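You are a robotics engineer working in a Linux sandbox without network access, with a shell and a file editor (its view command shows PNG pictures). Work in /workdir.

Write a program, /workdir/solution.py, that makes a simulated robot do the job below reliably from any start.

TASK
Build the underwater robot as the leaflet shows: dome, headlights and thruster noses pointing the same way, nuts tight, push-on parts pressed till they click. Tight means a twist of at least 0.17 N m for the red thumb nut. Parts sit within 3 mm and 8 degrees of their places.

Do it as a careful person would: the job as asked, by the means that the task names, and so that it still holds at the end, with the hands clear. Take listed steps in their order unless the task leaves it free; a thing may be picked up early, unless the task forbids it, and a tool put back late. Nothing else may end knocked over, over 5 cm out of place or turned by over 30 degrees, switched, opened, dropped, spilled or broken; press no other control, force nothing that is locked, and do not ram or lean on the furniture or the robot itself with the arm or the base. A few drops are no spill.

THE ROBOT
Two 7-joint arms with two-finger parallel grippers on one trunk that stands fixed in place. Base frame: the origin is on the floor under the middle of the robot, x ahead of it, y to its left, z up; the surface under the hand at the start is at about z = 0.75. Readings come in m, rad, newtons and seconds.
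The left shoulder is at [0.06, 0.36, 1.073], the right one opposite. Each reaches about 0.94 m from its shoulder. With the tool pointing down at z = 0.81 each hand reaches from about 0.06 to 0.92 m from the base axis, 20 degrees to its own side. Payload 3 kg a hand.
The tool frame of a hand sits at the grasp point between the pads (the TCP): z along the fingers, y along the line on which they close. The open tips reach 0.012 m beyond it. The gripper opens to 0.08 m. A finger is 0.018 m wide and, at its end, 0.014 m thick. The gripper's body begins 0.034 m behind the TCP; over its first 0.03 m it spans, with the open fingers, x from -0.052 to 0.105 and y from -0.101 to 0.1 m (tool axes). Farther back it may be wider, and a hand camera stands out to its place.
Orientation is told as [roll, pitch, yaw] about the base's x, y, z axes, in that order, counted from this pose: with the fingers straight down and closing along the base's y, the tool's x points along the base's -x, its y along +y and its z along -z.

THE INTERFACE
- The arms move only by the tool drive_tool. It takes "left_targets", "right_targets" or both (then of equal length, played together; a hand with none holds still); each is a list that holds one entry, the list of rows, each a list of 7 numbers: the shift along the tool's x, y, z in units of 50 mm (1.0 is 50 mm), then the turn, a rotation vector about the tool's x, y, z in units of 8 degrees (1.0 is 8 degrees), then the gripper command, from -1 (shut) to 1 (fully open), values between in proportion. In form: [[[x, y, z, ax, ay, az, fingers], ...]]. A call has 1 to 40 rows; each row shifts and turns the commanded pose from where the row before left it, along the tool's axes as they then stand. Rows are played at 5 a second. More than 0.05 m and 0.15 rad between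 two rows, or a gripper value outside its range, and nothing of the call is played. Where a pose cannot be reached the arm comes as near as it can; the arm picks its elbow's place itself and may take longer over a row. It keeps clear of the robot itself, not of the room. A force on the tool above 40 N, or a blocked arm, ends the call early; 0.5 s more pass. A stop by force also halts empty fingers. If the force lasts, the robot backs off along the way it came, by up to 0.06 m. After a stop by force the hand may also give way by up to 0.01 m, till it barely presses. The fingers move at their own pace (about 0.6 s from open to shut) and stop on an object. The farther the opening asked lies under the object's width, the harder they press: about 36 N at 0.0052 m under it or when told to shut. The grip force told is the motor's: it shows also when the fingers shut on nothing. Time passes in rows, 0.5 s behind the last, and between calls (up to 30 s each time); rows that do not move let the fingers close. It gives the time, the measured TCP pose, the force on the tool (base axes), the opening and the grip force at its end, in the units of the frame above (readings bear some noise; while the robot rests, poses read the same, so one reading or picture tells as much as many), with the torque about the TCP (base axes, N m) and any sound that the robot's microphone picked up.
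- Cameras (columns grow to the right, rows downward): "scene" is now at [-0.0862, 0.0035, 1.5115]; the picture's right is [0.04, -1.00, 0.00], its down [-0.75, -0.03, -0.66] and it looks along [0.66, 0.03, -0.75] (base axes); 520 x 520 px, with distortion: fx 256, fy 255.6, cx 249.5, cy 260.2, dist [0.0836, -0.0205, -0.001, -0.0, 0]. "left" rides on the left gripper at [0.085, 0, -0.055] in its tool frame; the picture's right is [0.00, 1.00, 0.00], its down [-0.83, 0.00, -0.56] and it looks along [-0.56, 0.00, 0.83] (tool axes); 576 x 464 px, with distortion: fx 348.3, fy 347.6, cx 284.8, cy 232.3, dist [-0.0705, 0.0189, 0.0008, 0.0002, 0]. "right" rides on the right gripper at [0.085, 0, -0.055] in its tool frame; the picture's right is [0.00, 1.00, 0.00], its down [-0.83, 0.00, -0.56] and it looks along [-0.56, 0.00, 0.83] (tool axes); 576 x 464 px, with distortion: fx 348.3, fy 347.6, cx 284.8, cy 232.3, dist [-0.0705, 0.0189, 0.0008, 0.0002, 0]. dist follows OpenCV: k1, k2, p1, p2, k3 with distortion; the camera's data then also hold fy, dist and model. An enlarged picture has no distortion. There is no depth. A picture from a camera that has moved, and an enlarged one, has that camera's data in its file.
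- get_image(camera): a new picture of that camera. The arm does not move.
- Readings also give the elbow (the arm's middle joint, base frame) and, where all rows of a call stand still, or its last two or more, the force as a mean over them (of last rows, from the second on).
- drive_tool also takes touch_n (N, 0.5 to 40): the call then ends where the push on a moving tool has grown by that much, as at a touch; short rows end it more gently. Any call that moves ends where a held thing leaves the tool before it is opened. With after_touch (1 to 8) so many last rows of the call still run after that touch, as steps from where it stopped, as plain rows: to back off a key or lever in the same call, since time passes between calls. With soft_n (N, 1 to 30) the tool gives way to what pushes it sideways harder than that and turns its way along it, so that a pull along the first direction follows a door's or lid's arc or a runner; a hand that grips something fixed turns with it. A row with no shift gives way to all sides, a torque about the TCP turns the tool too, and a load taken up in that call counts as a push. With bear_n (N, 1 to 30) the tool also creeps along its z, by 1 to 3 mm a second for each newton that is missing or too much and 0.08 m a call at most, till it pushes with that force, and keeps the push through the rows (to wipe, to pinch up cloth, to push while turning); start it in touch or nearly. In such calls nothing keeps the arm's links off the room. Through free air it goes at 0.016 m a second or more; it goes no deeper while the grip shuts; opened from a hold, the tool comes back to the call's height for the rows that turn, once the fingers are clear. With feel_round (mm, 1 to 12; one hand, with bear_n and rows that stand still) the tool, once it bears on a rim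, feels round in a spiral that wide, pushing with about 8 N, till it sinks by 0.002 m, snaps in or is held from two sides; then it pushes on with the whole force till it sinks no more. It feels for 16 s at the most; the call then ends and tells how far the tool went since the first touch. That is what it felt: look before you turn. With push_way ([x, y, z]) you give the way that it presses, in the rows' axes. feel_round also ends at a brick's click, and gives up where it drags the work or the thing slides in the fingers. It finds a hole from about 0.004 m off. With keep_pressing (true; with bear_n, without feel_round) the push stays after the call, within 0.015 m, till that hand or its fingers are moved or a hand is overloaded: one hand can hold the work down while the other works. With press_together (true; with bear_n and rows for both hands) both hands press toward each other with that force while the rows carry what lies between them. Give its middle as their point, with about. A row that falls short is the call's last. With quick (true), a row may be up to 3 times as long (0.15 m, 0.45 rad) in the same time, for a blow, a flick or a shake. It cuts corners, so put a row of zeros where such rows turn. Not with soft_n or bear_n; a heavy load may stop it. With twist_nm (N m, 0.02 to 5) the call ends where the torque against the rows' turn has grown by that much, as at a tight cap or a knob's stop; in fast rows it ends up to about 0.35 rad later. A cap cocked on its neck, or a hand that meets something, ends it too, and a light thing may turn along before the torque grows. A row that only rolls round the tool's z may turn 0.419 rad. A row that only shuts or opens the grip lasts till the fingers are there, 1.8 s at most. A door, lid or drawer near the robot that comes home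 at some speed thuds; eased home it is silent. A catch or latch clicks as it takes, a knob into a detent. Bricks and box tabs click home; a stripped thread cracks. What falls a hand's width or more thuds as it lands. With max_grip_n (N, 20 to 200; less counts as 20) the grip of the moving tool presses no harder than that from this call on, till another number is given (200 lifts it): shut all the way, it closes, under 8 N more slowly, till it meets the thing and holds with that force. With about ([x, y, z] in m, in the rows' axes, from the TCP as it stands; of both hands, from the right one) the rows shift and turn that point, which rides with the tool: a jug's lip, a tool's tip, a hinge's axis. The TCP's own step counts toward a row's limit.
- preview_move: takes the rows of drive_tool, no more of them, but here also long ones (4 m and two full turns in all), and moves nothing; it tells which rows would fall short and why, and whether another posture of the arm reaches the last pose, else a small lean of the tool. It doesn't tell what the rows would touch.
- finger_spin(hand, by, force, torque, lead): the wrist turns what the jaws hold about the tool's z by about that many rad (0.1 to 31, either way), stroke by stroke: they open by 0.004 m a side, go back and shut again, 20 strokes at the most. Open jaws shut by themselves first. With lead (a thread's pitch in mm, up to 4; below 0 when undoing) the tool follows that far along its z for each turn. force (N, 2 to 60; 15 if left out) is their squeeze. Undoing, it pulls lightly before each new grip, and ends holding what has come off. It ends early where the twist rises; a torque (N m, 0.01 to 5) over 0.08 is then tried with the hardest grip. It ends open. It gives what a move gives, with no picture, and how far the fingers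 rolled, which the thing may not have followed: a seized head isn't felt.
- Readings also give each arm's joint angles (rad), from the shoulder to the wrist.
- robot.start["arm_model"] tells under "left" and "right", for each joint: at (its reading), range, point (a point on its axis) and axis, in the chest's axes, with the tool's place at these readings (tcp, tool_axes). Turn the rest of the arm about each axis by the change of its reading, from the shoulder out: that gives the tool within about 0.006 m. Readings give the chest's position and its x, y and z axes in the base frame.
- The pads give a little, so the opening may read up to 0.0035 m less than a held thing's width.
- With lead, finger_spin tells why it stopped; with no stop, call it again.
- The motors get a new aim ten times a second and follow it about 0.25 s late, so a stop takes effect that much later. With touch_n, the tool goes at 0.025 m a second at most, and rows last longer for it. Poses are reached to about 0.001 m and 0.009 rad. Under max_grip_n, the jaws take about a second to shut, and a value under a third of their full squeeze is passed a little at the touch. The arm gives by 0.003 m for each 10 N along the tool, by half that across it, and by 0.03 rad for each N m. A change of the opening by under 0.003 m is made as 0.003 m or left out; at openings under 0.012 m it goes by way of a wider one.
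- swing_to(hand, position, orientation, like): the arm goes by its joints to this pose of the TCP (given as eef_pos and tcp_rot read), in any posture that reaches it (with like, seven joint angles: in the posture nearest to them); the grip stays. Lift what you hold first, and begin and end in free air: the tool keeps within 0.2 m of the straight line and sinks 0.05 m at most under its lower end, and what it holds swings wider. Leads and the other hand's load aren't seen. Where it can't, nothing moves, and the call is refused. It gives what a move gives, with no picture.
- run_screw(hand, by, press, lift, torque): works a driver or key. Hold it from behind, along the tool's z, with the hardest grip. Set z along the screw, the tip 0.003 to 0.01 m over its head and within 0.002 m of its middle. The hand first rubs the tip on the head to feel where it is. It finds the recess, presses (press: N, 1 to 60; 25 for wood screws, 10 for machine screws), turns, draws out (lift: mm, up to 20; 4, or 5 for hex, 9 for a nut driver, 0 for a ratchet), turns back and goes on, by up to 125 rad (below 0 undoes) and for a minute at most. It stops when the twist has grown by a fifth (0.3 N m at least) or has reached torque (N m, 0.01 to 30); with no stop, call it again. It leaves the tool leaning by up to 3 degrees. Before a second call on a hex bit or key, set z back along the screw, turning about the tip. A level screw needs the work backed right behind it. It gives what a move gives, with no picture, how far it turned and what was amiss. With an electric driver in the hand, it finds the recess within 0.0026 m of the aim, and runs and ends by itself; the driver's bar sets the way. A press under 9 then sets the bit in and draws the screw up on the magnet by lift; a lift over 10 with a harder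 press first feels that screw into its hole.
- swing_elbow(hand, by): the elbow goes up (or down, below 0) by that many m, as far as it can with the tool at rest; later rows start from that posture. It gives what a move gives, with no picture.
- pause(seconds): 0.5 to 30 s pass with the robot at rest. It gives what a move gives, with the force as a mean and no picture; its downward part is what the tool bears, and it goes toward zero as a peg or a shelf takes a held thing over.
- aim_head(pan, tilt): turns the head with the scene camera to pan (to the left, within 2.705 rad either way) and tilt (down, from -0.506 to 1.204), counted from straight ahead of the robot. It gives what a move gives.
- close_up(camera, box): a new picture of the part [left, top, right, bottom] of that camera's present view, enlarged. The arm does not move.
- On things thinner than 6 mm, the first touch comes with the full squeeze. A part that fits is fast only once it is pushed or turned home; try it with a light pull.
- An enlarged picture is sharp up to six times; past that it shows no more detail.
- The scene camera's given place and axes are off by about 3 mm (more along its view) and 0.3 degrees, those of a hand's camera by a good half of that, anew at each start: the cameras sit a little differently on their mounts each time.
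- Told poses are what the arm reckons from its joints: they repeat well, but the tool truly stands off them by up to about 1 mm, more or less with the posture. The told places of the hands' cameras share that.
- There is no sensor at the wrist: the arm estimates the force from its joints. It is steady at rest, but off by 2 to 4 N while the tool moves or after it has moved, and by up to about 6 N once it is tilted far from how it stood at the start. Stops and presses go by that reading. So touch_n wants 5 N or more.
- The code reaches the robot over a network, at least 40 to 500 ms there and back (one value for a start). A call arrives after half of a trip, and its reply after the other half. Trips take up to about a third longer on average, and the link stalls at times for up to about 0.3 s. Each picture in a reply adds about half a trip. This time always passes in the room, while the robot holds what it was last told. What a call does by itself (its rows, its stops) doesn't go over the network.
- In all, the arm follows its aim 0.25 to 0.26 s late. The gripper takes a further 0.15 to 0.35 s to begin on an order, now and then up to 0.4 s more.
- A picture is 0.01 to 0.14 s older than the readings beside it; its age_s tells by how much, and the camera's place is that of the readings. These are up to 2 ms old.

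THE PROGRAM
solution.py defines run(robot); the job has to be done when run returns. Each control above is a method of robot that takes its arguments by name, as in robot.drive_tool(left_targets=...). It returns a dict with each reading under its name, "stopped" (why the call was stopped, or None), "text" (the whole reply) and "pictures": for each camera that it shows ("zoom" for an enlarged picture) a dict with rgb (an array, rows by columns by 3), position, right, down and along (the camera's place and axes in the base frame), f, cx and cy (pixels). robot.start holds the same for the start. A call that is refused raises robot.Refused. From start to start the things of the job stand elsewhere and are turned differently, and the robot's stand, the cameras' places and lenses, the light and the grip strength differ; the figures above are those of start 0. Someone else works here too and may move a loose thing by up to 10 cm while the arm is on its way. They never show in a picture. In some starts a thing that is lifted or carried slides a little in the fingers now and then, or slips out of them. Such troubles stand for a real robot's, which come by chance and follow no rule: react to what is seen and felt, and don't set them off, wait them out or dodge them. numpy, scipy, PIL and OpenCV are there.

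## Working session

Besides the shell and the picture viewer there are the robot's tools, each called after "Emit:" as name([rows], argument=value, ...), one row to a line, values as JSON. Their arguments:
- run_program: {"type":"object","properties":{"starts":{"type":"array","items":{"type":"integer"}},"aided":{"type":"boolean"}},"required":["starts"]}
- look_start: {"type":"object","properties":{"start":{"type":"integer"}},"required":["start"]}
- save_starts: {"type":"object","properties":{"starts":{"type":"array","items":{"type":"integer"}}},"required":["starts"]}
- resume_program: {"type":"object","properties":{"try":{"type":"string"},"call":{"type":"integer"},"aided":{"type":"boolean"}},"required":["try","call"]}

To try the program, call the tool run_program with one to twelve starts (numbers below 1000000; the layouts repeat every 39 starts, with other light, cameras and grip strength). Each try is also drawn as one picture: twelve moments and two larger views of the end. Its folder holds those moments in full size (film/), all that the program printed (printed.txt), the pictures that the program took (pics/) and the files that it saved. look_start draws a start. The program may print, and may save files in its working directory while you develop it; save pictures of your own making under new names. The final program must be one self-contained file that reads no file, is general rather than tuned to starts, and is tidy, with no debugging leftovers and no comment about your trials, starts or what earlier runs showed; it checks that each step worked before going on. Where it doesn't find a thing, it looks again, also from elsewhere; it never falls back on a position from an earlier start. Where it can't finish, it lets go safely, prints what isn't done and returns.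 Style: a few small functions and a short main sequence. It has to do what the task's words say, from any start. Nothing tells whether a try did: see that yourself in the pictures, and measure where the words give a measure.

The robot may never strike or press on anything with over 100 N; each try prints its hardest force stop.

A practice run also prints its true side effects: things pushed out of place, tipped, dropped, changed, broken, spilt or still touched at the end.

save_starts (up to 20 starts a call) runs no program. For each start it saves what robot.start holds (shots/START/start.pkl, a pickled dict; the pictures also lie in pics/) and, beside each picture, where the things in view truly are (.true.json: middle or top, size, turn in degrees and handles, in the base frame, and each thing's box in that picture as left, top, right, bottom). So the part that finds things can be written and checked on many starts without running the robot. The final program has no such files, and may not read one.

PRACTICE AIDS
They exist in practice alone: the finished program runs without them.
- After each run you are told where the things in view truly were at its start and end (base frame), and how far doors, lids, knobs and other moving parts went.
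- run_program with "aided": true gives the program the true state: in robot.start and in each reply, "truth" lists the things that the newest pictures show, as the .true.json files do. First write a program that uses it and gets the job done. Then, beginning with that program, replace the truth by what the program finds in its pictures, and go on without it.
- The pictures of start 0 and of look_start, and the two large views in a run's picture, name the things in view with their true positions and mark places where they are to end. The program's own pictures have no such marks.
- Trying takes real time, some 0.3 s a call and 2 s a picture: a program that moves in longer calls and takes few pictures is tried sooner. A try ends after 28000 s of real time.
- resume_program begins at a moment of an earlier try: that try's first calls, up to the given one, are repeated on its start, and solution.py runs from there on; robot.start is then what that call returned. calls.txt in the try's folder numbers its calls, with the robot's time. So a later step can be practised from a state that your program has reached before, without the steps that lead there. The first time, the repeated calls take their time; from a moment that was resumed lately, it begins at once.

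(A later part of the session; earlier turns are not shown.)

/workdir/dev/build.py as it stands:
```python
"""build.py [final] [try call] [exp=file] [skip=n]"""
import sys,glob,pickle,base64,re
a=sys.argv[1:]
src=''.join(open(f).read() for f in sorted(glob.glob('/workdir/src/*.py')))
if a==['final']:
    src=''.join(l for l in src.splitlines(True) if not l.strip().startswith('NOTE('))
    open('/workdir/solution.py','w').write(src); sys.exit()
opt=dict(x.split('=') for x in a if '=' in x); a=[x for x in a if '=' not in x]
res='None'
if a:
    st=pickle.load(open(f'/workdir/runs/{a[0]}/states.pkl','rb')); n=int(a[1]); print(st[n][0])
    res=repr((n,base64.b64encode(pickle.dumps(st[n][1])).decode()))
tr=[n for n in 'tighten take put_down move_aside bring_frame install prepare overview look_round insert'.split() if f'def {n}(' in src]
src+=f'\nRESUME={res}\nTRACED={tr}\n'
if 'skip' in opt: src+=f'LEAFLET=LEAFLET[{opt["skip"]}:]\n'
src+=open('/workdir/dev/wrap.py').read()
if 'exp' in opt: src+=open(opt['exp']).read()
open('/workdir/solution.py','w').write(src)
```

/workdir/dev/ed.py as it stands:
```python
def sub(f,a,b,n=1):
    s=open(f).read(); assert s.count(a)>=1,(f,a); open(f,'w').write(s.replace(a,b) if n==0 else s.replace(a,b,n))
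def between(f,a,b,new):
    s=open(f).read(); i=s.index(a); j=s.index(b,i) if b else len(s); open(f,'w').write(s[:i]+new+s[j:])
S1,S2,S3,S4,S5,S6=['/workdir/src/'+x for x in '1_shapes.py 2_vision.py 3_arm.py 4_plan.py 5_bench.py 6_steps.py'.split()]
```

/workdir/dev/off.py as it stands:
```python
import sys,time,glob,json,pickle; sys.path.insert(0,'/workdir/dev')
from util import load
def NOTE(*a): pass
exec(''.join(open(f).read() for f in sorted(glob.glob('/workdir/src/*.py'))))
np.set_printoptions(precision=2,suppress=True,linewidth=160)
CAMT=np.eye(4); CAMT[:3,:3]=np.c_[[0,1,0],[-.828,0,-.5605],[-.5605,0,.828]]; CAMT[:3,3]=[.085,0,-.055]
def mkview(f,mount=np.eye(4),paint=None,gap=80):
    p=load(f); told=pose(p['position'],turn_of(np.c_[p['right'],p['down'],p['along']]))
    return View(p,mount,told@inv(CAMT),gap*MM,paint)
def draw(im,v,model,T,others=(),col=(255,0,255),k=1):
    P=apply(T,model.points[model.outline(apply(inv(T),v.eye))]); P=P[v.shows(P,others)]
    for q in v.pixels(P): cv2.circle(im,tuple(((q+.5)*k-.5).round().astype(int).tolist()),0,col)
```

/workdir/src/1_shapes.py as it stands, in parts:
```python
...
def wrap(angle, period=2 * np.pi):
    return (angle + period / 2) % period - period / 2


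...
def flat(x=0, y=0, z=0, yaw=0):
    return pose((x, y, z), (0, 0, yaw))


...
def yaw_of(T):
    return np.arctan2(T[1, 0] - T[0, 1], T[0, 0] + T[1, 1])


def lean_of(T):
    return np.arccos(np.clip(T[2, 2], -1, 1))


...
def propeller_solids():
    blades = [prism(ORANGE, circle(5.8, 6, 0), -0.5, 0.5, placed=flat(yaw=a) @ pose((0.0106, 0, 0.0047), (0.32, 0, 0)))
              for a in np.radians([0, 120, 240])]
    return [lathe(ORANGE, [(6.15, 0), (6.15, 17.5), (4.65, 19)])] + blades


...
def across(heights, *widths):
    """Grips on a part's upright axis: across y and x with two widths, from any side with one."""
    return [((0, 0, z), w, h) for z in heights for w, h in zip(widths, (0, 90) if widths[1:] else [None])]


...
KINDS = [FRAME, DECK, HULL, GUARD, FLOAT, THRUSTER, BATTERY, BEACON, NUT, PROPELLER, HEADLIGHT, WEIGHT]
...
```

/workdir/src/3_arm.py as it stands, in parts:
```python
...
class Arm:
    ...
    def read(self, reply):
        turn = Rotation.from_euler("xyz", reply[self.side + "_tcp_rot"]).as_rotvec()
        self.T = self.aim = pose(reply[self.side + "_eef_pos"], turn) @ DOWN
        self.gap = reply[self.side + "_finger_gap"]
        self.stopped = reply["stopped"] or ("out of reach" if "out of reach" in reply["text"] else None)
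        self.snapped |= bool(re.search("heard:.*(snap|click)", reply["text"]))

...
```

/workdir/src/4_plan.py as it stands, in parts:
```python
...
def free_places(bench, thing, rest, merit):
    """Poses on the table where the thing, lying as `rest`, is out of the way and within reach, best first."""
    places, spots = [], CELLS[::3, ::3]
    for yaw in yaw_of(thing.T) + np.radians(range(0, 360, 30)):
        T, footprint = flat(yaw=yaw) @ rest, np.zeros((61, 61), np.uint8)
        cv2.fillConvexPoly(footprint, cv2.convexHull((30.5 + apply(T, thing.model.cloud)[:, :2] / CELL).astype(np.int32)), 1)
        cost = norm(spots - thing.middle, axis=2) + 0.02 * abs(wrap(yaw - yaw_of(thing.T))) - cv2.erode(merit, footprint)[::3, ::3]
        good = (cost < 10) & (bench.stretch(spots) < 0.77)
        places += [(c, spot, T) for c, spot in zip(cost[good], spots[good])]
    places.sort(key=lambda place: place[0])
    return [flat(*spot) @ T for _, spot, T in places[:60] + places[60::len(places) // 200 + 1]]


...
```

```bash
cd /workdir; python3 -c "
exec(open('/workdir/dev/st.py').read()); print([(i,k.name) for i,k in enumerate(KINDS)])"; (timeout 560 python3 dev/topple.py 8 9 10 11 > /tmp/t1.txt 2>&1 &  timeout 560 python3 dev/topple.py 3 4 5 6 7 > /tmp/t2.txt 2>&1; wait); cat /tmp/t1.txt /tmp/t2.txt | cut -c1-500
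```

```text
[(0, 'frame'), (1, 'deck'), (2, 'pressure hull'), (3, 'propeller guard'), (4, 'float'), (5, 'thruster'), (6, 'battery pack'), (7, 'beacon'), (8, 'thumb nut'), (9, 'propeller'), (10, 'headlight'), (11, 'ballast weight')]
thumb nut 90 >9 0 | 180 >103 90 >9 0 | 180 >103 90 >9 0 | 180 >103 90 >9 0 | 180 >103 90 >9 0 | 90 >26 0 | 90 >9 0 | 0 | 180 >103 90 >17 0 | 42 >0 0 
propeller 180 NO MOVE(0) [-0.  0. -1.] | 111 >52 43 >0 0 | 126 NO MOVE(0) [-0.    0.81 -0.59] | 0 | 130 NO MOVE(0) [-0.77  0.   -0.64] | 111 >52 43 >0 0 | 128 NO MOVE(0) [ 0.2  -0.76 -0.62] | 126 NO MOVE(0) [-0.    0.81 -0.59] | 128 NO MOVE(0) [ 0.2  -0.76 -0.62] | 111 >52 43 >0 0 
headlight 90 >17 0 | 90 >0 0 | 81 >0 0 | 81 >0 0 | 90 >0 0 | 81 >0 0 | 81 >0 0 | 175 >95 81 >0 0 | 81 >0 0 | 90 >0 0 
ballast w 180 >95 90 >9 0 | 90 >9 0 | 0 | 90 >9 0 | 90 >9 0 | 180 >95 90 >9 0 | 90 >9 0 | 90 >9 0 | 90 >17 0 | 90 >9 0 
propeller 90 >0 0 | 180 >86 90 >0 0 | 180 >86 90 >0 0 | 180 >86 90 >0 0 | 180 >86 90 >0 0 | 90 >17 0 | 90 >0 0 | 0 | 180 >86 90 >0 0 | 90 >0 0 
float 180 >86 90 >0 0 | 180 >86 90 >0 0 | 180 >86 90 >0 0 | 90 >26 0 | 90 >0 0 | 90 NO MOVE(0) [ 0.71 -0.71  0.  ] | 90 >0 0 | 90 >0 0 | 180 >86 90 >0 0 | 90 >9 0 
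thruster 79 >9 0 | 79 >0 0 | 70 >0 0 | 71 >0 0 | 79 >0 0 | 70 >0 0 | 70 >0 0 | 180 >86 71 >0 0 | 79 >0 0 | 79 >0 0 
battery p 180 >95 90 >0 0 | 90 >0 0 | 0 | 90 >0 0 | 0 | 180 >95 90 >0 0 | 0 | 90 >0 0 | 90 >0 0 | 90 >9 0 
beacon 90 >9 0 | 90 >0 0 | 90 >0 0 | 90 >17 0 | 90 >0 0 | 90 >26 90 >9 0 | 90 >9 0 | 90 >9 0 | 90 >0 0 | 90 >26 90 >17 0 
```

```bash
cd /workdir; grep -n 'def propeller_solids' -A14 src/1_shapes.py; sed -n '255,300p' src/1_shapes.py; grep -h 'identified prop.* lean' runs/0*/log.txt | grep -v guard | cut -c1-120 | tail
```

```text
205:def propeller_solids():
206-    blades = [prism(ORANGE, circle(5.8, 6, 0), -0.5, 0.5, placed=flat(yaw=a) @ pose((0.0106, 0, 0.0047), (0.32, 0, 0)))
207-              for a in np.radians([0, 120, 240])]
208-    return [lathe(ORANGE, [(6.15, 0), (6.15, 17.5), (4.65, 19)])] + blades
209-
210-
211-def guard_solids():
212-    spokes = [prism(BLUE, rect(40, 2.3), 27, 28.2, edges="top", placed=flat(yaw=a)) for a in np.radians([0, 60, 120])]
213-    mouths = [prism(SHINY, circle(20), 27, 28.1, edges="top"), underside(SHINY, circle(20))]
214-    return [prism(BLUE, circle(23.15), 0, 28)] + mouths + spokes
215-
216-
217-def thruster_solids():
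218-    axis = (0, 31), "x"
219-    return [prism(BLUE, circle(18), -13, 13, *axis), prism(DARK, rect(22, 16), 0, 14),

def pad_edges(gap):
    """Points on the plainest edges of both pads, and the edges' directions, in the tool's frame."""
    lines = np.array([[9, 3, 9.8, 9, 7.3, 9.8], [9, 9.3, 6.8, 9, 9.3, -3.5], [6, 8, -5.5, -5.7, 8, -5.5],
                      [-7.7, 7, -5.5, -7.7, 2, -5.5]]).reshape(-1, 2, 3) * MM + [0, gap / 2, 0]
    start, end = np.vstack([lines, lines * [1, -1, 1]]).transpose(1, 0, 2)
    return np.linspace(start, end, 10).reshape(-1, 3), np.tile(unit(end - start), (10, 1))


class Kind:
    """A kind of part.  It looks the same from `sides` directions about its upright axis (0: round).

    grips lists the ways to hold it, best first, as (point between the pads, width, heading of the
    hand or None for any, angles by which the hand may roll about the part's x) in mm and degrees.
    A fallen part may be held by the `low_grips` as well.
    """

    def __init__(self, name, count, colour, sides, solids, grips, low_grips=()):
        self.name, self.count, self.colour, self.sides, self.model = name, count, colour, sides, Model(solids)
        self.grips, self.low_grips = list(grips), list(low_grips)


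def across(heights, *widths):
    """Grips on a part's upright axis: across y and x with two widths, from any side with one."""
    return [((0, 0, z), w, h) for z in heights for w, h in zip(widths, (0, 90) if widths[1:] else [None])]


FRAME = Kind("frame", 1, DARK, 1, frame_solids(), [((-28, y, 56), 13, None) for y in (-50, 50)])
DECK = Kind("deck", 1, GREY, 1, deck_solids(), [((0, 0, 18), 14, 0), ((0, 0, 21), 70, 90)])
HULL = Kind("pressure hull", 1, BLUE, 1, hull_solids(),
            [((x, 0, 30.3), 47, 0, 0, -15, 15, -25, 25, -33, 33, -36, 36) for x in (-14, 0, 24, -25)],
            [((0, 0, 30.3), 47, 0, -63, 63, -100, 100)])
GUARD = Kind("propeller guard", 2, BLUE, 6, guard_solids(), across([22], 46), across([14, 7], 46))
FLOAT = Kind("float", 4, YELLOW, 4, float_solids(), across([23], 46, 46), across([16, 9], 46, 46))
THRUSTER = Kind("thruster", 2, BLUE, 1, thruster_solids(), [((0, 0, 44), 26, 90), ((0, 0, 28), 36, 0)],
                [((0, y, 31), 26, 90) for y in (-13, 13)] + across([7], 16, 22) + [((0, 0, 31), 36, 0, -20, 20)])
BATTERY = Kind("battery pack", 1, GREEN, 2, battery_solids(), across([25], 28, 42), across([17, 9], 28, 42))
BEACON = Kind("beacon", 1, RED, 0, [prism(DARK, circle(9), 0, 35), lathe(RED, [(8.75, 35)] + dome(8.75, 39.6, 10.9))],
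              across([23], 18), across([32], 18))
NUT = Kind("thumb nut", 2, RED, 0, nut_solids(), across([12], 24), across([10, 7.5], 24))
PROPELLER = Kind("propeller", 2, ORANGE, 3, propeller_solids(), across([14.5], 12))
HEADLIGHT = Kind("headlight", 2, DARK, 1, headlight_solids(), [((-1.5, 0, 24), 22, 0), ((1.5, 0, 25), 27, 90)],
                 across([7], 14, 18))
WEIGHT = Kind("ballast weight", 2, GREY, 0, weight_solids(), across([19], 24), across([14, 9], 24))
KINDS = [FRAME, DECK, HULL, GUARD, FLOAT, THRUSTER, BATTERY, BEACON, NUT, PROPELLER, HEADLIGHT, WEIGHT]

#351 1130s identified propeller [568.10 -358.68 762.83] lean 111.25 match 0.78 edges 0.67
#390 1246s identified propeller [628.20 -368.43 762.36] lean 114.39 match 0.83 edges 0.72
#428 1354s identified propeller [632.91 -365.76 763.35] lean 115.27 match 0.78 edges 0.66
#466 1467s identified propeller [621.00 -367.08 762.62] lean 123.58 match 0.70 edges 0.68
#244 786s identified propeller [680.70 -212.50 750.94] lean 0.09 match 0.90 edges 0.77
```

```bash
cd /workdir; cat > /tmp/p.py <<'EOF'
exec(open('/workdir/dev/ed.py').read())
sub(S1,'''propeller_solids(), across([14.5], 12))''','''propeller_solids(), across([14.5], 12),
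                 [((-5.3, 0, 4.7), 29, 0), ((2.7, -4.6, 4.7), 29, 120), ((2.7, 4.6, 4.7), 29, 240)])''')
EOF
python3 /tmp/p.py; python3 dev/build.py; (timeout 560 python3 dev/topple.py 9 > /tmp/t1.txt 2>&1 &  timeout 560 python3 dev/topple.py 2 > /tmp/t2.txt 2>&1; wait); cat /tmp/t1.txt /tmp/t2.txt | cut -c1-700
```

```text
propeller 111 >52 43 >0 0 | 130 >52 0 | 130 >52 0 | 111 >52 43 >0 0 | 111 >52 43 >0 0 | 111 >77 111 >77 111 >77 111 >77 | 111 >52 43 >0 0 | 0 | 111 >52 43 >0 0 | 111 >52 43 >0 0 
pressure  90 >26 0 | 133 >69 90 >26 0 | 133 >86 90 >26 0 | 133 >69 90 >26 0 | 180 >86 90 >26 0 | 133 >69 90 >26 0 | 90 >26 0 | 0 | 180 >95 90 >0 0 | 90 >26 0 
```

```bash
cd /workdir; cat > /tmp/p.py <<'EOF'
exec(open('/workdir/dev/ed.py').read())
sub(S4,'''    for yaw in yaw_of(thing.T) + np.radians(range(0, 360, 30)):
        T, footprint = flat(yaw=yaw) @ rest,''','''    wanted = bench.dice.uniform(0, 2 * np.pi) if lean_of(rest) > 0.5 else yaw_of(thing.T)
    for yaw in wanted + np.radians(range(0, 360, 30)):
        T, footprint = flat(yaw=yaw) @ rest,''')
sub(S4,'0.02 * abs(wrap(yaw - yaw_of(thing.T)))','0.02 * abs(wrap(yaw - wanted))')
EOF
python3 /tmp/p.py; python3 dev/build.py; (timeout 560 python3 dev/topple.py 9 9 > /tmp/t1.txt 2>&1 &  timeout 560 python3 dev/topple.py 8 9 > /tmp/t2.txt 2>&1; wait); cat /tmp/t1.txt /tmp/t2.txt | cut -c1-700
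```

```text
propeller 111 >52 43 >0 0 | 130 >52 0 | 130 >52 0 | 111 >52 43 >0 0 | 111 >52 43 >0 0 | 111 >77 111 >77 111 >52 43 >0 | 111 >52 43 >0 0 | 0 | 111 >52 43 >0 0 | 111 >52 43 >0 0 
propeller 180 >95 130 >43 0 | 111 >52 43 >0 0 | 126 NO MOVE(0) [-0.    0.81 -0.59] | 0 | 130 >43 0 | 111 >52 43 >0 0 | 128 >52 0 | 126 NO MOVE(0) [-0.    0.81 -0.59] | 128 >69 111 >52 43 >0 0 | 111 >52 43 >0 0 
thumb nut 90 >9 0 | 180 >103 90 >17 0 | 180 >103 90 >17 0 | 180 >103 90 >17 0 | 180 >103 90 >26 0 | 90 >26 0 | 90 >9 0 | 0 | 180 >103 90 >9 0 | 42 >0 0 
propeller 180 >95 130 >43 0 | 111 >52 43 >0 0 | 126 NO MOVE(0) [-0.    0.81 -0.59] | 0 | 130 >43 0 | 111 >52 43 >0 0 | 128 >52 0 | 126 NO MOVE(0) [-0.    0.81 -0.59] | 128 >69 111 >52 43 >0 0 | 111 >52 43 >0 0 
```

```bash
cd /workdir; rm -rf /tmp/src_v4; cp -r src /tmp/src_v4; python3 dev/build.py
```

```text
(no output)
```

Emit:
run_program(starts=[54,79,80,47,48,49,50,51])

```text
start 54: the program ran to its end; ended at 2201 s after 955 calls; force stops 0; side effects: none; picture: runs/027_start54/film.png
truly, at the start (base frame, m): vehicle frame middle [0.783, 0.063, 0.794], turned -85.0 degrees; pressure hull middle [0.866, -0.171, 0.779], turned -84.0 degrees; vehicle deck middle [0.867, 0.381, 0.767], turned -120.0 degrees; ballast weight middle [0.783, -0.083, 0.764], turned -80.0 degrees; ballast weight middle [0.801, -0.171, 0.764], turned -87.0 degrees; battery pack middle [0.833, -0.319, 0.768], turned -98.0 degrees; thruster middle [0.725, -0.094, 0.774], turned -106.0 degrees; headlight middle [0.731, -0.246, 0.769], turned -91.0 degrees; red thumb nut middle [0.588, 0.012, 0.757], turned -111.0 degrees; propeller middle [0.639, -0.226, 0.759], turned -102.0 degrees; propeller guard middle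 [0.663, 0.183, 0.764], turned -90.0 degrees; float middle [0.624, 0.252, 0.766], turned -76.0 degrees; float middle [0.696, 0.312, 0.766], turned -76.0 degrees; thruster middle [0.703, -0.169, 0.774], turned -84.0 degrees; headlight middle [0.788, -0.274, 0.769], turned -86.0 degrees; red thumb nut middle [0.614, -0.163, 0.757], turned -85.0 degrees
truly, at the end (base frame, m): vehicle frame middle [0.623, 0.062, 0.794], turned -90.0 degrees; vehicle deck middle [0.623, 0.061, 0.843], turned -89.0 degrees; ballast weight middle [0.578, 0.039, 0.778], turned -68.0 degrees; headlight middle [0.667, -0.016, 0.783], turned -91.0 degrees; red thumb nut middle [0.573, 0.09, 0.838], turned -113.0 degrees; propeller middle [0.578, 0.036, 0.844], turned -92.0 degrees; propeller guard middle [0.668, 0.04, 0.845], turned -89.0 degrees; float middle [0.668, -0.018, 0.847], turned -89.0 degrees; float middle [0.666, 0.142, 0.847], turned 1.0 degrees; thruster middle [0.578, 0.134, 0.789], turned -91.0 degrees; headlight middle [0.577, -0.016, 0.783], turned -91.0 degrees; red thumb nut middle [0.673, 0.089, 0.838], turned -112.0 degrees; propeller middle [0.668, 0.037, 0.844], turned -92.0 degrees; propeller guard middle [0.578, 0.039, 0.845], turned -149.0 degrees; float middle [0.58, -0.019, 0.847], turned -89.0 degrees; float middle [0.578, 0.141, 0.847], turned 1.0 degrees

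start 79: the program ran to its end; ended at 1980 s after 738 calls; force stops 0; side effects: none; picture: runs/027_start79/film.png
truly, at the start (base frame, m): vehicle frame middle [0.783, 0.077, 0.794], turned -89.0 degrees; pressure hull middle [0.911, -0.199, 0.779], turned -66.0 degrees; vehicle deck middle [0.816, 0.356, 0.767], turned -94.0 degrees; ballast weight middle [0.776, -0.068, 0.764], turned -103.0 degrees; ballast weight middle [0.795, -0.14, 0.764], turned -96.0 degrees; battery pack middle [0.796, -0.293, 0.768], turned -107.0 degrees; thruster middle [0.666, 0.005, 0.774], turned -127.0 degrees; headlight middle [0.714, -0.222, 0.769], turned -125.0 degrees; red thumb nut middle [0.658, -0.082, 0.757], turned -75.0 degrees; propeller middle [0.704, -0.15, 0.759], turned -81.0 degrees; propeller guard middle [0.616, 0.165, 0.764], turned -110.0 degrees; float middle [0.684, 0.243, 0.766], turned -88.0 degrees; float middle [0.598, 0.293, 0.766], turned -105.0 degrees; thruster middle [0.6, -0.138, 0.774], turned -85.0 degrees; headlight middle [0.599, -0.228, 0.769], turned -90.0 degrees; red thumb nut middle [0.718, -0.073, 0.757], turned -116.0 degrees
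truly, at the end (base frame, m): vehicle frame middle [0.619, 0.06, 0.794], turned -90.0 degrees; vehicle deck middle [0.619, 0.06, 0.843], turned -89.0 degrees; ballast weight middle [0.575, 0.039, 0.778], turned -156.0 degrees; thruster middle [0.574, 0.132, 0.789], turned -90.0 degrees; headlight middle [0.665, -0.017, 0.783], turned -89.0 degrees; red thumb nut middle [0.569, 0.088, 0.838], turned -76.0 degrees; propeller middle [0.574, 0.035, 0.844], turned -90.0 degrees; propeller guard middle [0.574, 0.037, 0.845], turned -149.0 degrees; float middle [0.574, 0.139, 0.847], turned 2.0 degrees; float middle [0.662, 0.14, 0.847], turned 1.0 degrees; headlight middle [0.574, -0.018, 0.783], turned -89.0 degrees; red thumb nut middle [0.669, 0.089, 0.838], turned -161.0 degrees; propeller middle [0.664, 0.036, 0.844], turned -92.0 degrees; propeller guard middle [0.664, 0.038, 0.845], turned -89.0 degrees; float middle [0.576, -0.021, 0.847], turned -89.0 degrees; float middle [0.664, -0.02, 0.847], turned -179.0 degrees

start 80: the program ran to its end; ended at 1929 s after 730 calls; force stops 0; side effects: none; picture: runs/027_start80/film.png
truly, at the start (base frame, m): vehicle frame middle [0.752, 0.096, 0.794], turned -91.0 degrees; pressure hull middle [0.889, -0.068, 0.779], turned -69.0 degrees; vehicle deck middle [0.838, 0.392, 0.767], turned -107.0 degrees; ballast weight middle [0.719, -0.055, 0.764], turned -76.0 degrees; ballast weight middle [0.772, -0.17, 0.764], turned -96.0 degrees; battery pack middle [0.791, -0.326, 0.768], turned -106.0 degrees; thruster middle [0.775, -0.109, 0.774], turned -115.0 degrees; headlight middle [0.72, -0.174, 0.769], turned -70.0 degrees; red thumb nut middle [0.634, -0.089, 0.757], turned -97.0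 degrees; propeller middle [0.665, -0.221, 0.759], turned -83.0 degrees; propeller guard middle [0.609, 0.184, 0.764], turned -96.0 degrees; float middle [0.641, 0.256, 0.766], turned -92.0 degrees; float middle [0.669, 0.334, 0.766], turned -77.0 degrees; thruster middle [0.831, -0.194, 0.774], turned -97.0 degrees; headlight middle [0.587, -0.287, 0.769], turned -83.0 degrees; red thumb nut middle [0.659, -0.15, 0.757], turned -93.0 degrees
truly, at the end (base frame, m): vehicle frame middle [0.642, 0.041, 0.794], turned -91.0 degrees; pressure hull middle [0.643, 0.014, 0.792], turned -91.0 degrees; vehicle deck middle [0.643, 0.04, 0.843], turned -90.0 degrees; ballast weight middle [0.598, 0.019, 0.778], turned -66.0 degrees; thruster middle [0.598, 0.114, 0.789], turned -90.0 degrees; headlight middle [0.596, -0.036, 0.783], turned -90.0 degrees; red thumb nut middle [0.693, 0.068, 0.838], turned -133.0 degrees; propeller middle [0.687, 0.015, 0.844], turned -94.0 degrees; propeller guard middle [0.598, 0.019, 0.845], turned 149.0 degrees; float middle [0.599, 0.121, 0.847], turned 0.0 degrees; float middle [0.686, -0.04, 0.847], turned -90.0 degrees; headlight middle [0.687, -0.037, 0.783], turned -89.0 degrees; red thumb nut middle [0.593, 0.069, 0.838], turned -78.0 degrees; propeller middle [0.597, 0.016, 0.844], turned -93.0 degrees; propeller guard middle [0.688, 0.018, 0.845], turned -150.0 degrees; float middle [0.598, -0.039, 0.847], turned 180.0 degrees

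start 47: the program ran to its end; ended at 1693 s after 660 calls; force stops 0; side effects: none; picture: runs/027_start47/film.png
truly, at the start (base frame, m): vehicle frame middle [0.785, 0.066, 0.794], turned -95.0 degrees; pressure hull middle [0.908, -0.138, 0.779], turned -67.0 degrees; vehicle deck middle [0.834, 0.331, 0.767], turned -89.0 degrees; ballast weight middle [0.814, -0.081, 0.764], turned -66.0 degrees; ballast weight middle [0.662, -0.029, 0.764], turned -58.0 degrees; battery pack middle [0.814, -0.29, 0.768], turned -124.0 degrees; thruster middle [0.583, -0.02, 0.774], turned -110.0 degrees; headlight middle [0.803, -0.134, 0.769], turned -54.0 degrees; red thumb nut middle [0.62, -0.094, 0.757], turned -83.0 degrees; propeller middle [0.604, -0.19, 0.759], turned -105.0 degrees; propeller guard middle [0.612, 0.161, 0.764], turned -111.0 degrees; float middle [0.72, 0.247, 0.766], turned -88.0 degrees; float middle [0.656, 0.318, 0.766], turned -111.0 degrees; thruster middle [0.707, -0.086, 0.774], turned -77.0 degrees; headlight middle [0.74, -0.212, 0.769], turned -61.0 degrees; red thumb nut middle [0.616, -0.141, 0.757], turned -92.0 degrees
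truly, at the end (base frame, m): vehicle frame middle [0.651, 0.021, 0.794], turned -90.0 degrees; pressure hull middle [0.651, -0.004, 0.792], turned -90.0 degrees; vehicle deck middle [0.652, 0.021, 0.843], turned -90.0 degrees; ballast weight middle [0.606, -0.001, 0.778], turned -37.0 degrees; headlight middle [0.606, -0.056, 0.783], turned -90.0 degrees; red thumb nut middle [0.701, 0.049, 0.838], turned -107.0 degrees; propeller middle [0.697, -0.004, 0.844], turned -92.0 degrees; propeller guard middle [0.607, -0.001, 0.845], turned -89.0 degrees; float middle [0.696, -0.059, 0.847], turned -90.0 degrees; float middle [0.696, 0.101, 0.847], turned 1.0 degrees; thruster middle [0.606, 0.094, 0.789], turned -91.0 degrees; headlight middle [0.696, -0.056, 0.783], turned -90.0 degrees; red thumb nut middle [0.601, 0.05, 0.838], turned -104.0 degrees; propeller middle [0.607, -0.004, 0.844], turned -90.0 degrees; propeller guard middle [0.697, -0.001, 0.845], turned -149.0 degrees; float middle [0.608, 0.101, 0.847], turned -90.0 degrees

start 48: the program ran to its end; ended at 1493 s after 661 calls; force stops 0; side effects: none; picture: runs/027_start48/film.png
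truly, at the start (base frame, m): vehicle frame middle [0.795, 0.095, 0.794], turned -92.0 degrees; pressure hull middle [0.925, -0.195, 0.779], turned -83.0 degrees; vehicle deck middle [0.816, 0.361, 0.767], turned -87.0 degrees; ballast weight middle [0.842, -0.079, 0.764], turned -57.0 degrees; ballast weight middle [0.67, -0.017, 0.764], turned -57.0 degrees; battery pack middle [0.89, -0.314, 0.768], turned -105.0 degrees; thruster middle [0.752, -0.122, 0.774], turned -68.0 degrees; headlight middle [0.772, -0.266, 0.769], turned -56.0 degrees; red thumb nut middle [0.61, -0.075, 0.757], turned -80.0 degrees; propeller middle [0.63, -0.213, 0.759], turned -115.0 degrees; propeller guard middle [0.611, 0.146, 0.764], turned -91.0 degrees; float middle [0.661, 0.257, 0.766], turned -90.0 degrees; float middle [0.648, 0.324, 0.766], turned -84.0 degrees; thruster middle [0.71, -0.189, 0.774], turned -73.0 degrees; headlight middle [0.695, -0.33, 0.769], turned -89.0 degrees; red thumb nut middle [0.739, -0.055, 0.757], turned -97.0 degrees
truly, at the end (base frame, m): vehicle frame middle [0.644, 0.039, 0.794], turned -90.0 degrees; pressure hull middle [0.644, 0.012, 0.792], turned -91.0 degrees; vehicle deck middle [0.645, 0.039, 0.843], turned -90.0 degrees; ballast weight middle [0.599, 0.017, 0.778], turned 16.0 degrees; thruster middle [0.6, 0.112, 0.789], turned -91.0 degrees; headlight middle [0.599, -0.038, 0.783], turned -91.0 degrees; red thumb nut middle [0.594, 0.067, 0.838], turned -49.0 degrees; propeller middle [0.689, 0.014, 0.844], turned -93.0 degrees; propeller guard middle [0.689, 0.016, 0.845], turned -31.0 degrees; float middle [0.689, 0.118, 0.847], turned 0.0 degrees; float middle [0.601, 0.119, 0.847], turned -90.0 degrees; headlight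 middle [0.689, -0.039, 0.783], turned -90.0 degrees; red thumb nut middle [0.694, 0.066, 0.838], turned -111.0 degrees; propeller middle [0.599, 0.014, 0.844], turned -91.0 degrees; propeller guard middle [0.599, 0.017, 0.845], turned 149.0 degrees; float middle [0.6, -0.041, 0.847], turned -90.0 degrees

start 49: the program ran to its end; ended at 1632 s after 708 calls; force stops 0; side effects: none; picture: runs/027_start49/film.png
truly, at the start (base frame, m): vehicle frame middle [0.807, 0.074, 0.794], turned -102.0 degrees; pressure hull middle [0.846, -0.165, 0.779], turned -86.0 degrees; vehicle deck middle [0.879, 0.376, 0.767], turned -70.0 degrees; ballast weight middle [0.779, -0.082, 0.764], turned -89.0 degrees; ballast weight middle [0.77, -0.149, 0.764], turned -101.0 degrees; battery pack middle [0.789, -0.309, 0.768], turned -81.0 degrees; thruster middle [0.7, -0.117, 0.774], turned -95.0 degrees; headlight middle [0.729, -0.237, 0.769], turned -114.0 degrees; red thumb nut middle [0.587, -0.065, 0.757], turned -121.0 degrees; propeller middle [0.573, -0.222, 0.759], turned -90.0 degrees; propeller guard middle [0.666, 0.163, 0.764], turned -87.0 degrees; float middle [0.609, 0.235, 0.766], turned -72.0 degrees; float middle [0.724, 0.28, 0.766], turned -68.0 degrees; thruster middle [0.595, -0.167, 0.774], turned -115.0 degrees; headlight middle [0.693, -0.344, 0.769], turned -77.0 degrees; red thumb nut middle [0.678, -0.039, 0.757], turned -125.0 degrees
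truly, at the end (base frame, m): vehicle frame middle [0.62, 0.057, 0.794], turned -90.0 degrees; vehicle deck middle [0.619, 0.056, 0.843], turned -90.0 degrees; ballast weight middle [0.575, 0.034, 0.778], turned -44.0 degrees; headlight middle [0.664, -0.021, 0.783], turned -91.0 degrees; red thumb nut middle [0.57, 0.085, 0.838], turned -126.0 degrees; propeller middle [0.664, 0.032, 0.844], turned -93.0 degrees; propeller guard middle [0.574, 0.035, 0.845], turned -149.0 degrees; float middle [0.576, 0.137, 0.847], turned 0.0 degrees; float middle [0.575, -0.023, 0.847], turned 180.0 degrees; thruster middle [0.575, 0.13, 0.789], turned -90.0 degrees; headlight middle [0.574, -0.02, 0.783], turned -91.0 degrees; red thumb nut middle [0.67, 0.085, 0.838], turned -135.0 degrees; propeller middle [0.574, 0.032, 0.844], turned -91.0 degrees; propeller guard middle [0.664, 0.034, 0.845], turned 30.0 degrees; float middle [0.663, -0.024, 0.847], turned 180.0 degrees; float middle [0.664, 0.136, 0.847], turned 0.0 degrees

start 50: the program ran to its end; ended at 1464 s after 675 calls; force stops 1, the hardest at 40 N; side effects: none; picture: runs/027_start50/film.png
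truly, at the start (base frame, m): vehicle frame middle [0.775, 0.083, 0.794], turned -89.0 degrees; pressure hull middle [0.878, -0.138, 0.779], turned -61.0 degrees; vehicle deck middle [0.882, 0.363, 0.767], turned -89.0 degrees; ballast weight middle [0.792, -0.072, 0.764], turned -81.0 degrees; ballast weight middle [0.787, -0.149, 0.764], turned -85.0 degrees; battery pack middle [0.806, -0.276, 0.768], turned -92.0 degrees; thruster middle [0.622, -0.031, 0.774], turned -76.0 degrees; headlight middle [0.694, -0.268, 0.769], turned -85.0 degrees; red thumb nut middle [0.629, -0.084, 0.757], turned -94.0 degrees; propeller middle [0.615, -0.187, 0.759], turned -66.0 degrees; propeller guard middle [0.641, 0.175, 0.764], turned -88.0 degrees; float middle [0.726, 0.243, 0.766], turned -123.0 degrees; float middle [0.604, 0.32, 0.766], turned -100.0 degrees; thruster middle [0.713, -0.091, 0.774], turned -70.0 degrees; headlight middle [0.601, -0.307, 0.769], turned -93.0 degrees; red thumb nut middle [0.584, -0.084, 0.757], turned -56.0 degrees
truly, at the end (base frame, m): vehicle frame middle [0.648, 0.02, 0.794], turned -90.0 degrees; pressure hull middle [0.649, -0.007, 0.792], turned -90.0 degrees; vehicle deck middle [0.648, 0.02, 0.843], turned -90.0 degrees; ballast weight middle [0.604, -0.003, 0.778], turned -156.0 degrees; thruster middle [0.603, 0.092, 0.789], turned -90.0 degrees; headlight middle [0.604, -0.058, 0.783], turned -90.0 degrees; red thumb nut middle [0.598, 0.047, 0.838], turned -66.0 degrees; propeller middle [0.604, -0.005, 0.844], turned -89.0 degrees; propeller guard middle [0.693, -0.002, 0.845], turned -90.0 degrees; float middle [0.692, 0.1, 0.847], turned 0.0 degrees; float middle [0.693, -0.06, 0.847], turned -90.0 degrees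; headlight middle [0.694, -0.058, 0.783], turned -90.0 degrees; red thumb nut middle [0.698, 0.048, 0.838], turned -41.0 degrees; propeller middle [0.694, -0.004, 0.844], turned -89.0 degrees; propeller guard middle [0.603, -0.003, 0.845], turned -89.0 degrees; float middle [0.604, 0.1, 0.847], turned -91.0 degrees

start 51: the program ran to its end; ended at 2149 s after 807 calls; force stops 0; side effects: none; picture: runs/027_start51/film.png
truly, at the start (base frame, m): vehicle frame middle [0.791, 0.073, 0.794], turned -112.0 degrees; pressure hull middle [0.862, -0.163, 0.779], turned -84.0 degrees; vehicle deck middle [0.818, 0.394, 0.767], turned -95.0 degrees; ballast weight middle [0.792, -0.104, 0.764], turned -81.0 degrees; ballast weight middle [0.782, -0.167, 0.764], turned -75.0 degrees; battery pack middle [0.824, -0.294, 0.768], turned -107.0 degrees; thruster middle [0.634, -0.031, 0.774], turned -115.0 degrees; headlight middle [0.739, -0.258, 0.769], turned -94.0 degrees; red thumb nut middle [0.607, -0.093, 0.757], turned -123.0 degrees; propeller middle [0.649, -0.152, 0.759], turned -73.0 degrees; propeller guard middle [0.61, 0.161, 0.764], turned -95.0 degrees; float middle [0.637, 0.254, 0.766], turned -77.0 degrees; float middle [0.665, 0.326, 0.766], turned -92.0 degrees; thruster middle [0.73, -0.187, 0.774], turned -99.0 degrees; headlight middle [0.745, -0.31, 0.769], turned -93.0 degrees; red thumb nut middle [0.734, -0.134, 0.757], turned -68.0 degrees
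truly, at the end (base frame, m): vehicle frame middle [0.638, 0.035, 0.794], turned -87.0 degrees; pressure hull middle [0.64, 0.008, 0.792], turned -87.0 degrees; vehicle deck middle [0.638, 0.034, 0.843], turned -87.0 degrees; ballast weight middle [0.595, 0.01, 0.778], turned 3.0 degrees; headlight middle [0.688, -0.04, 0.783], turned -87.0 degrees; red thumb nut middle [0.587, 0.06, 0.838], turned -93.0 degrees; propeller middle [0.684, 0.012, 0.844], turned -86.0 degrees; propeller guard middle [0.684, 0.015, 0.845], turned 93.0 degrees; float middle [0.59, 0.112, 0.847], turned 3.0 degrees; float middle [0.686, -0.043, 0.847], turned -87.0 degrees; thruster middle [0.589, 0.105, 0.789], turned -86.0 degrees; headlight middle [0.598, -0.045, 0.783], turned -87.0 degrees; red thumb nut middle [0.687, 0.066, 0.838], turned -129.0 degrees; propeller middle [0.594, 0.007, 0.844], turned -91.0 degrees; propeller guard middle [0.594, 0.01, 0.845], turned 154.0 degrees; float middle [0.599, -0.048, 0.847], turned -87.0 degrees
```

```bash
cd /workdir; for r in runs/027_*; do echo "== $r $(cat $r/printed.txt | head -3)"; grep -E 'TROUBLE|left the tool|identified|heard: (thud|crack)|felt|40 N' $r/log.txt | grep -v 'stops so far' | cut -c1-150; done; grep -h 'verify thumb' runs/027_*/log.txt | wc -l
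```

```text
== runs/027_start47 
== runs/027_start48 
== runs/027_start49 
#219 490s TROUBLE a propeller is not where it was
#246 566s identified propeller [677.28 -272.95 750.82] lean 0.49 match 0.91 edges 0.80
== runs/027_start50 
== runs/027_start51 
#123 343s    . drive_tool {'right_targets': 39} [794.10 -102.10 856.80] [0.00 -0.11 15.13] gap 0.00 F [0.30 0.90 -1.80] Tz 5.00 q [0.20 1.03 0.24 1.04
#123 343s TROUBLE the right arm was stopped on its way: stopped in row 4 (right hand): the held thing left the tool; the commanded pose is now the mea
#148 418s identified ballast weight [792.93 -102.36 751.12] lean 0.53 match 0.95 edges 0.81
#313 762s felt [-5.70 -3.56 2.06]
#538 1602s TROUBLE the propeller does not click in
#582 1702s TROUBLE the propeller does not click in
== runs/027_start54 
#104 267s    . drive_tool {'right_targets': 19} [784.40 -84.00 839.90] [-0.06 0.17 149.71] gap 0.00 F [3.10 0.90 0.70] Tz 7.00 q [0.17 1.05 0.33 1.06 
#104 267s TROUBLE the right arm was stopped on its way: stopped in row 4 (right hand): the held thing left the tool; the commanded pose is now the mea
#129 331s identified ballast weight [787.71 -81.21 751.80] lean 0.15 match 0.96 edges 0.76
#245 520s TROUBLE the thruster does not click in
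#316 656s TROUBLE the thruster does not click in
#388 795s    . drive_tool {'right_targets': 27} [814.70 -204.10 889.30] [-16.10 -20.17 101.13] gap 35.00 F [3.30 0.00 -0.10] Tz 15.00 q [-0.36 0.92 0.
#388 795s TROUBLE the right arm was stopped on its way: stopped in row 6 (right hand): the held thing left the tool; the commanded pose is now the mea
#392 800s TROUBLE the pressure hull has slipped out
#417 865s identified pressure hull [820.69 -147.27 750.09] lean 0.15 match 0.88 edges 0.88
#629 1473s TROUBLE a beacon is not where it was
#654 1540s identified beacon [800.92 -128.25 761.01] lean 90.82 match 0.82 edges 0.76
#661 1568s    . drive_tool {'right_targets': 38} [724.20 -185.10 873.60] [6.59 29.34 -37.30] gap 0.00 F [2.90 1.90 -0.60] Tz 20.00 q [0.03 0.83 0.16 1
#661 1568s TROUBLE the right arm was stopped on its way: stopped in row 24 (right hand): the held thing left the tool; the commanded pose is now the m
#686 1636s identified beacon [580.11 -152.89 761.14] lean 90.89 match 0.83 edges 0.82
#724 1736s identified beacon [621.66 -209.63 750.42] lean 0.66 match 0.72 edges 0.92
#821 1887s    . drive_tool {'left_targets': 27} [689.30 298.60 925.70] [0.11 -0.11 -76.60] gap 0.00 F [1.90 0.20 0.90] Tz -6.00 q [-0.17 0.43 0.29 1.8
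#821 1887s TROUBLE the left arm was stopped on its way: stopped in row 9 (left hand): the held thing left the tool; the commanded pose is now the meas
#847 1959s identified float [730.98 320.77 770.99] lean 89.59 match 0.86 edges 0.99
#857 1999s TROUBLE the float did not get down to the table
#887 2083s identified float [715.54 317.45 747.76] lean 0.45 match 0.95 edges 0.98
== runs/027_start79 
#105 308s TROUBLE a thumb nut is not where it was
#132 395s identified thumb nut [665.19 -51.96 749.20] lean 0.63 match 0.82 edges 0.90
#289 719s    . drive_tool {'right_targets': 32} [643.00 -324.30 894.70] [-0.11 0.00 -35.18] gap 0.00 F [1.40 -1.60 0.80] Tz 3.00 q [0.12 0.35 -0.06 2.
#289 719s TROUBLE the right arm was stopped on its way: stopped in row 5 (right hand): the held thing left the tool; the commanded pose is now the mea
#314 797s identified thruster [643.30 -321.90 758.54] lean 72.89 match 0.70 edges 0.86
#352 931s identified thruster [682.91 -423.13 747.81] lean 0.83 match 0.75 edges 0.91
== runs/027_start80 
#446 1297s    . drive_tool {'right_targets': 22} [592.60 -232.70 896.60] [-0.06 0.00 72.48] gap 0.00 F [1.80 -0.80 -0.30] Tz 9.00 q [-0.06 0.27 0.29 2
#446 1297s TROUBLE the right arm was stopped on its way: stopped in row 7 (right hand): the held thing left the tool; the commanded pose is now the me
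#471 1372s identified propeller [591.81 -229.65 747.53] lean 0.56 match 0.90 edges 0.77
#480 1405s    . drive_tool {'left_targets': 22} [592.30 -230.20 829.90] [-0.11 -0.11 -80.90] gap 0.00 F [2.10 0.40 1.10] Tz -2.00 q [0.70 1.19 0.29 0.
#480 1405s TROUBLE the left arm was stopped on its way: stopped in row 3 (left hand): the held thing left the tool; the commanded pose is now the meas
#507 1490s identified propeller [591.78 -231.46 747.62] lean 0.61 match 0.87 edges 0.77
16
```

View /workdir/runs/027_start51/film.png

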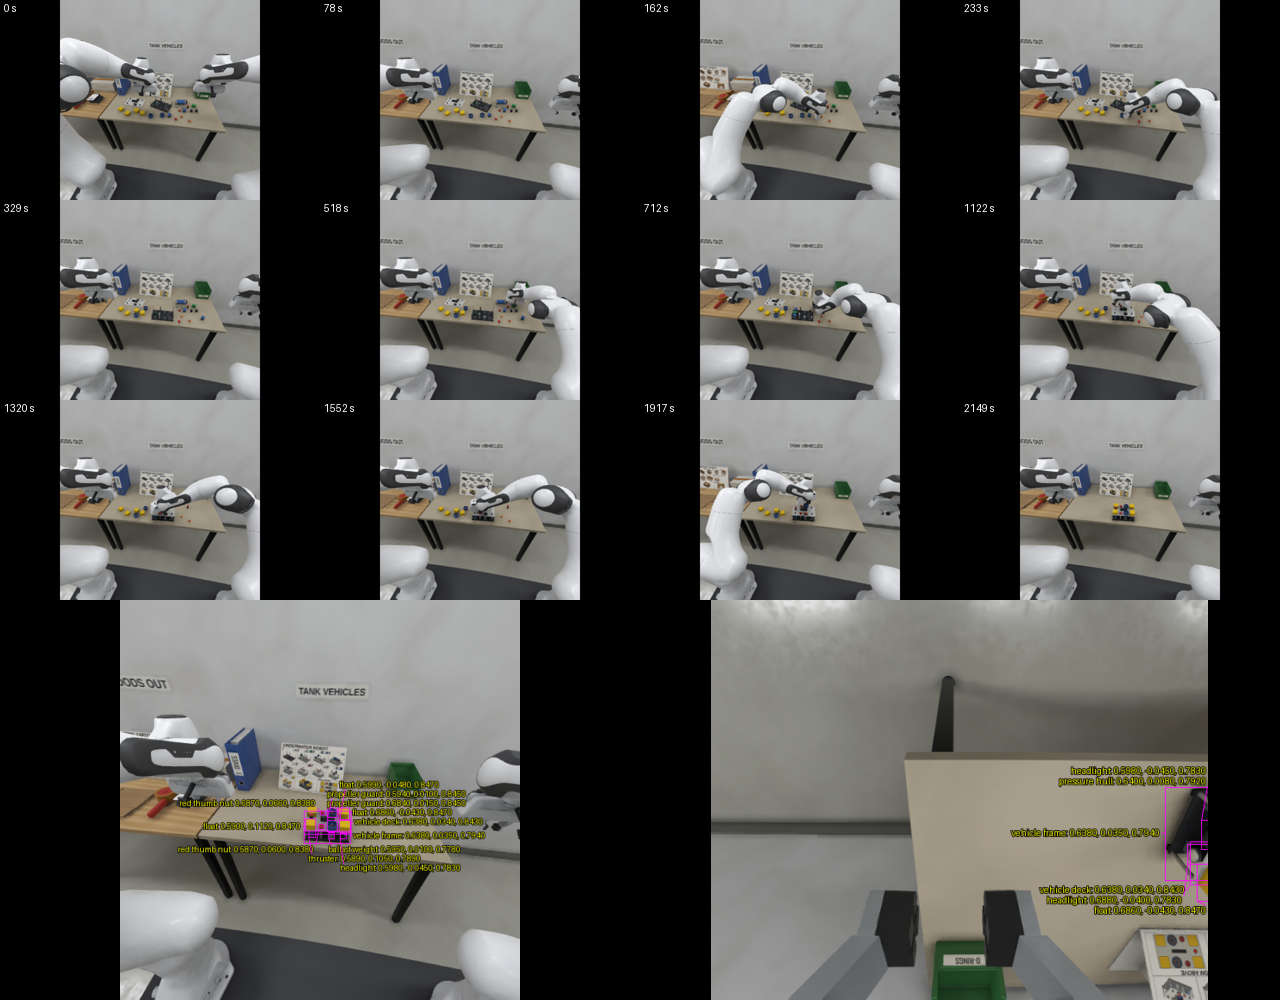

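```bash
cd /workdir; cat dev/lg.sh; grep -n 'hardest' runs/027_start50/log.txt | head -1 | cut -c1-330; echo; W=170 dev/lg.sh 027_start51 295 320; W=170 dev/lg.sh 027_start51 520 625
```

```text
#!/bin/bash
# lg.sh try [from to] [all]
f=/workdir/runs/$1/log.txt; a=${2:-0}; b=${3:-99999}
awk -F'[# ]' -v a=$a -v b=$b '(/^#/ && $2>=a && $2<=b) || (!/^#/ && b==99999)' $f | sed -E 's/^#([0-9]+) [0-9]+s +/\1 /; s/drive_tool//; s/_targets//; s/\.00\b//g' | { if [ -z "$4" ]; then grep -vE '^[0-9]+ (\. |look)'; else grep -v 'pause\|look'; fi; } | cut -c1-${W:-190}
796:#507 1197s    . drive_tool {'right_targets': 5, 'bear_n': 20, 'push_way': [-0.009999833334166666, -0.008999428510316985, 0.9999095027150089]} [604.50 -3.40 855.60] [0.40 0.52 60.50] gap 11.20 F [-2.20 1.00 2.90] Tz 16.00 q [0.30 0.62 0.30 1.80 -0.25 0.78 -0.32] STOP row 5 (right hand): the force on the tool passed its limit 

299 seen pressure hull [789.29 -106.48 750] moved [0.59 -0.13 -0] -0.06 score 0.93 0.94
299 > install pressure hull[12.05 0]
299 > take pressure hull@[789.29 -106.48 750]-84.62 right cost 3.6 tilt 7 w 47 to [643.41 31.83 763.60] lean 0
302 seen pressure hull [789.26 -106.30 750] moved [-0.03 0.18 0] 0.05 score 0.94 0.89
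305 > insert pressure hull@[789.26 -106.30 750]-84.57 frame@[643.34 43.88 749.60]-89.64
308 fit frame moved [-1.14 -0.64 0.31] [-0 0 0.01] share 0.92
308 fit frame moved [-1.23 -0.65 0.30] [-0 0 0.04] share 0.92
308 fit pressure hull moved [-0.05 0.47 0.19] [-0.03 0 -0.22] share 0.79
308 fit pressure hull moved [-0.02 0.59 0.62] [-0.05 0.24 -0.42] share 0.86
311 insert pressure hull off [-0.25 -0.24 4.69]
313 felt [-5.70 -3.56 2.06]
318 fit frame moved [0.36 -1.28 0.48] [-0 0 0.78] share 0.34
318 fit frame moved [3.21 -5.54 0.41] [-0 0 2.75] share 0.80
318 fit pressure hull moved [0.19 -0.42 0.91] [0.02 -0.06 -0.04] share 0.94
318 verify pressure hull [0.19 -0.42 0.91] [0.02 -0.06 -0.04] 0.94
318 > install deck[0 0]
318 > take deck@[819.50 393.81 750]-95.37 left cost 0.5 tilt 0 w 70 to [637.82 40.64 826.01] lean 0
522 fit deck moved [-1.26 1.77 -0.23] [0 -0 -0.13] share 0.94
522 fit deck moved [-1.27 1.77 -0.23] [0 0 -0.13] share 0.94
522 fit propeller moved [0.09 -0.09 0.02] [-0 0 0.09] share 0.49
522 fit propeller moved [-3.41 -2.01 2.99] [-1.43 2.50 -0.12] share 0.86
525 fit deck moved [0.17 -0.26 -0.06] [-0 0 -0.01] share 0.96
525 fit deck moved [0.18 -0.26 -0.06] [-0 0 -0.01] share 0.96
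525 fit propeller moved [-0.05 -0.06 -0.04] [0 0 -0.09] share 0.80
525 fit propeller moved [1.93 0.98 -0.84] [1.25 -2.19 0] share 0.87
528 fit deck moved [-0.13 0.27 -0.08] [0 0 0.02] share 0.97
528 fit deck moved [-0.13 0.27 -0.08] [0 0 0.02] share 0.97
528 fit propeller moved [-0.05 -0.01 -0.03] [0 -0 -0.09] share 0.73
528 fit propeller moved [-2.13 -1.19 1.03] [-1.08 1.88 -0.06] share 0.79
532 insert propeller off [0.73 0.05 10.28]
534 pressed 20 [1.54 2.85 9.03] False
536 pressed 25 [-0.87 -2.13 8.12] False
538 pressed 30 [-0.60 -1.32 5.32] False
538 TROUBLE the propeller does not click in
539 > put_down propeller@[682.53 17.49 838.78]32.51 right cost 0.6 tilt 2 w 11 to [773.76 -107.39 750] lean 0
542 fit propeller moved [0.16 -0.25 0.01] [-0.01 -0 0.20] share 0.55
542 fit propeller moved [-0.06 -0.35 1.55] [-0.89 1.54 0.04] share 0.78
548 seen propeller [775.62 -107.64 750] moved [1.86 -0.25 0] 0.04 score 0.88 0.78
548 > overview
554 mount [2.50 -0.79 4.01 0.82 2.59 0.83] 1
562 mount [-1.47 -0.11 -2.06 -0.09 -1.74 -0.98] 1
562 seen beacon [794.14 -222.01 750] moved [-2.05 2.44 -0] 0 score 0.87 0.98
562 > install propeller[22 45]
562 > take propeller@[648.71 -150.76 750]49.97 right cost 1.2 tilt 0 w 12 to [683.20 18.93 832.76] lean 0
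567 seen propeller [647.99 -148.12 750] moved [-0.72 2.64 0] -2.19 score 0.89 0.83
570 > insert propeller@[647.99 -148.12 750]47.78 deck@[637.33 39.06 826.76]-87.64
573 fit deck moved [-0.01 -0.56 -0.10] [0 -0 0.02] share 0.91
573 fit deck moved [-0.01 -0.55 -0.10] [0 -0 0.02] share 0.91
573 fit propeller moved [0.19 0.04 0.10] [0 -0 -0.04] share 0.85
573 fit propeller moved [0.55 0.34 0.13] [0.57 -0.56 -0] share 0.86
576 insert propeller off [0.30 0.12 6.84]
578 pressed 20 [0.51 0.87 2.44] False
580 pressed 25 [0.78 1.07 2.44] False
582 pressed 30 [1.20 1.53 1.54] False
582 TROUBLE the propeller does not click in
583 > put_down propeller@[683.54 20.04 835.10]32.44 right cost 0.2 tilt 0 w 11 to [712.73 -136.44 750] lean 0
586 fit propeller moved [0.01 0.06 0.03] [0 -0 0] share 0.61
586 fit propeller moved [-0.68 -0.78 1.08] [-3.25 3.22 -0.02] share 0.77
592 seen propeller [714.18 -137.33 750] moved [1.45 -0.89 0] 1.93 score 0.84 0.80
592 > overview
598 mount [2.62 -0.67 3.74 0.96 2.83 1.72] 0.99
606 mount [-1.58 -0.05 -2.06 -0.06 -1.83 -0.27] 1
606 seen propeller [714.64 -140.13 750] moved [0.43 -3.24 0] 2.36 score 0.96 0.93
606 > install propeller[22 45]
606 > take propeller@[714.64 -140.13 750]34.47 right cost 1.2 tilt 0 w 12 to [682.65 18.93 832.66] lean 0
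611 seen propeller [713.90 -137.49 750] moved [-0.74 2.64 -0] -2.15 score 0.90 0.77
611 seen propeller [774.92 -108.51 750] moved [-0.56 2.05 -0] -3.21 score 0.88 0.78
614 > insert propeller@[713.90 -137.49 750]32.31 deck@[636.78 39.05 826.66]-87.63
617 fit deck moved [0.29 0.02 0.39] [-0 0 0.08] share 0.83
617 fit deck moved [0.29 0.02 0.38] [-0 0 0.08] share 0.83
617 fit propeller moved [0.17 0.10 0.07] [0 0 0.09] share 0.82
617 fit propeller moved [0.07 -4.03 2.33] [-2.52 -0.01 -0.07] share 0.81
620 insert propeller off [0.24 -0.08 2.23]
622 pressed 20 [0.17 -0.10 1.13] True
```

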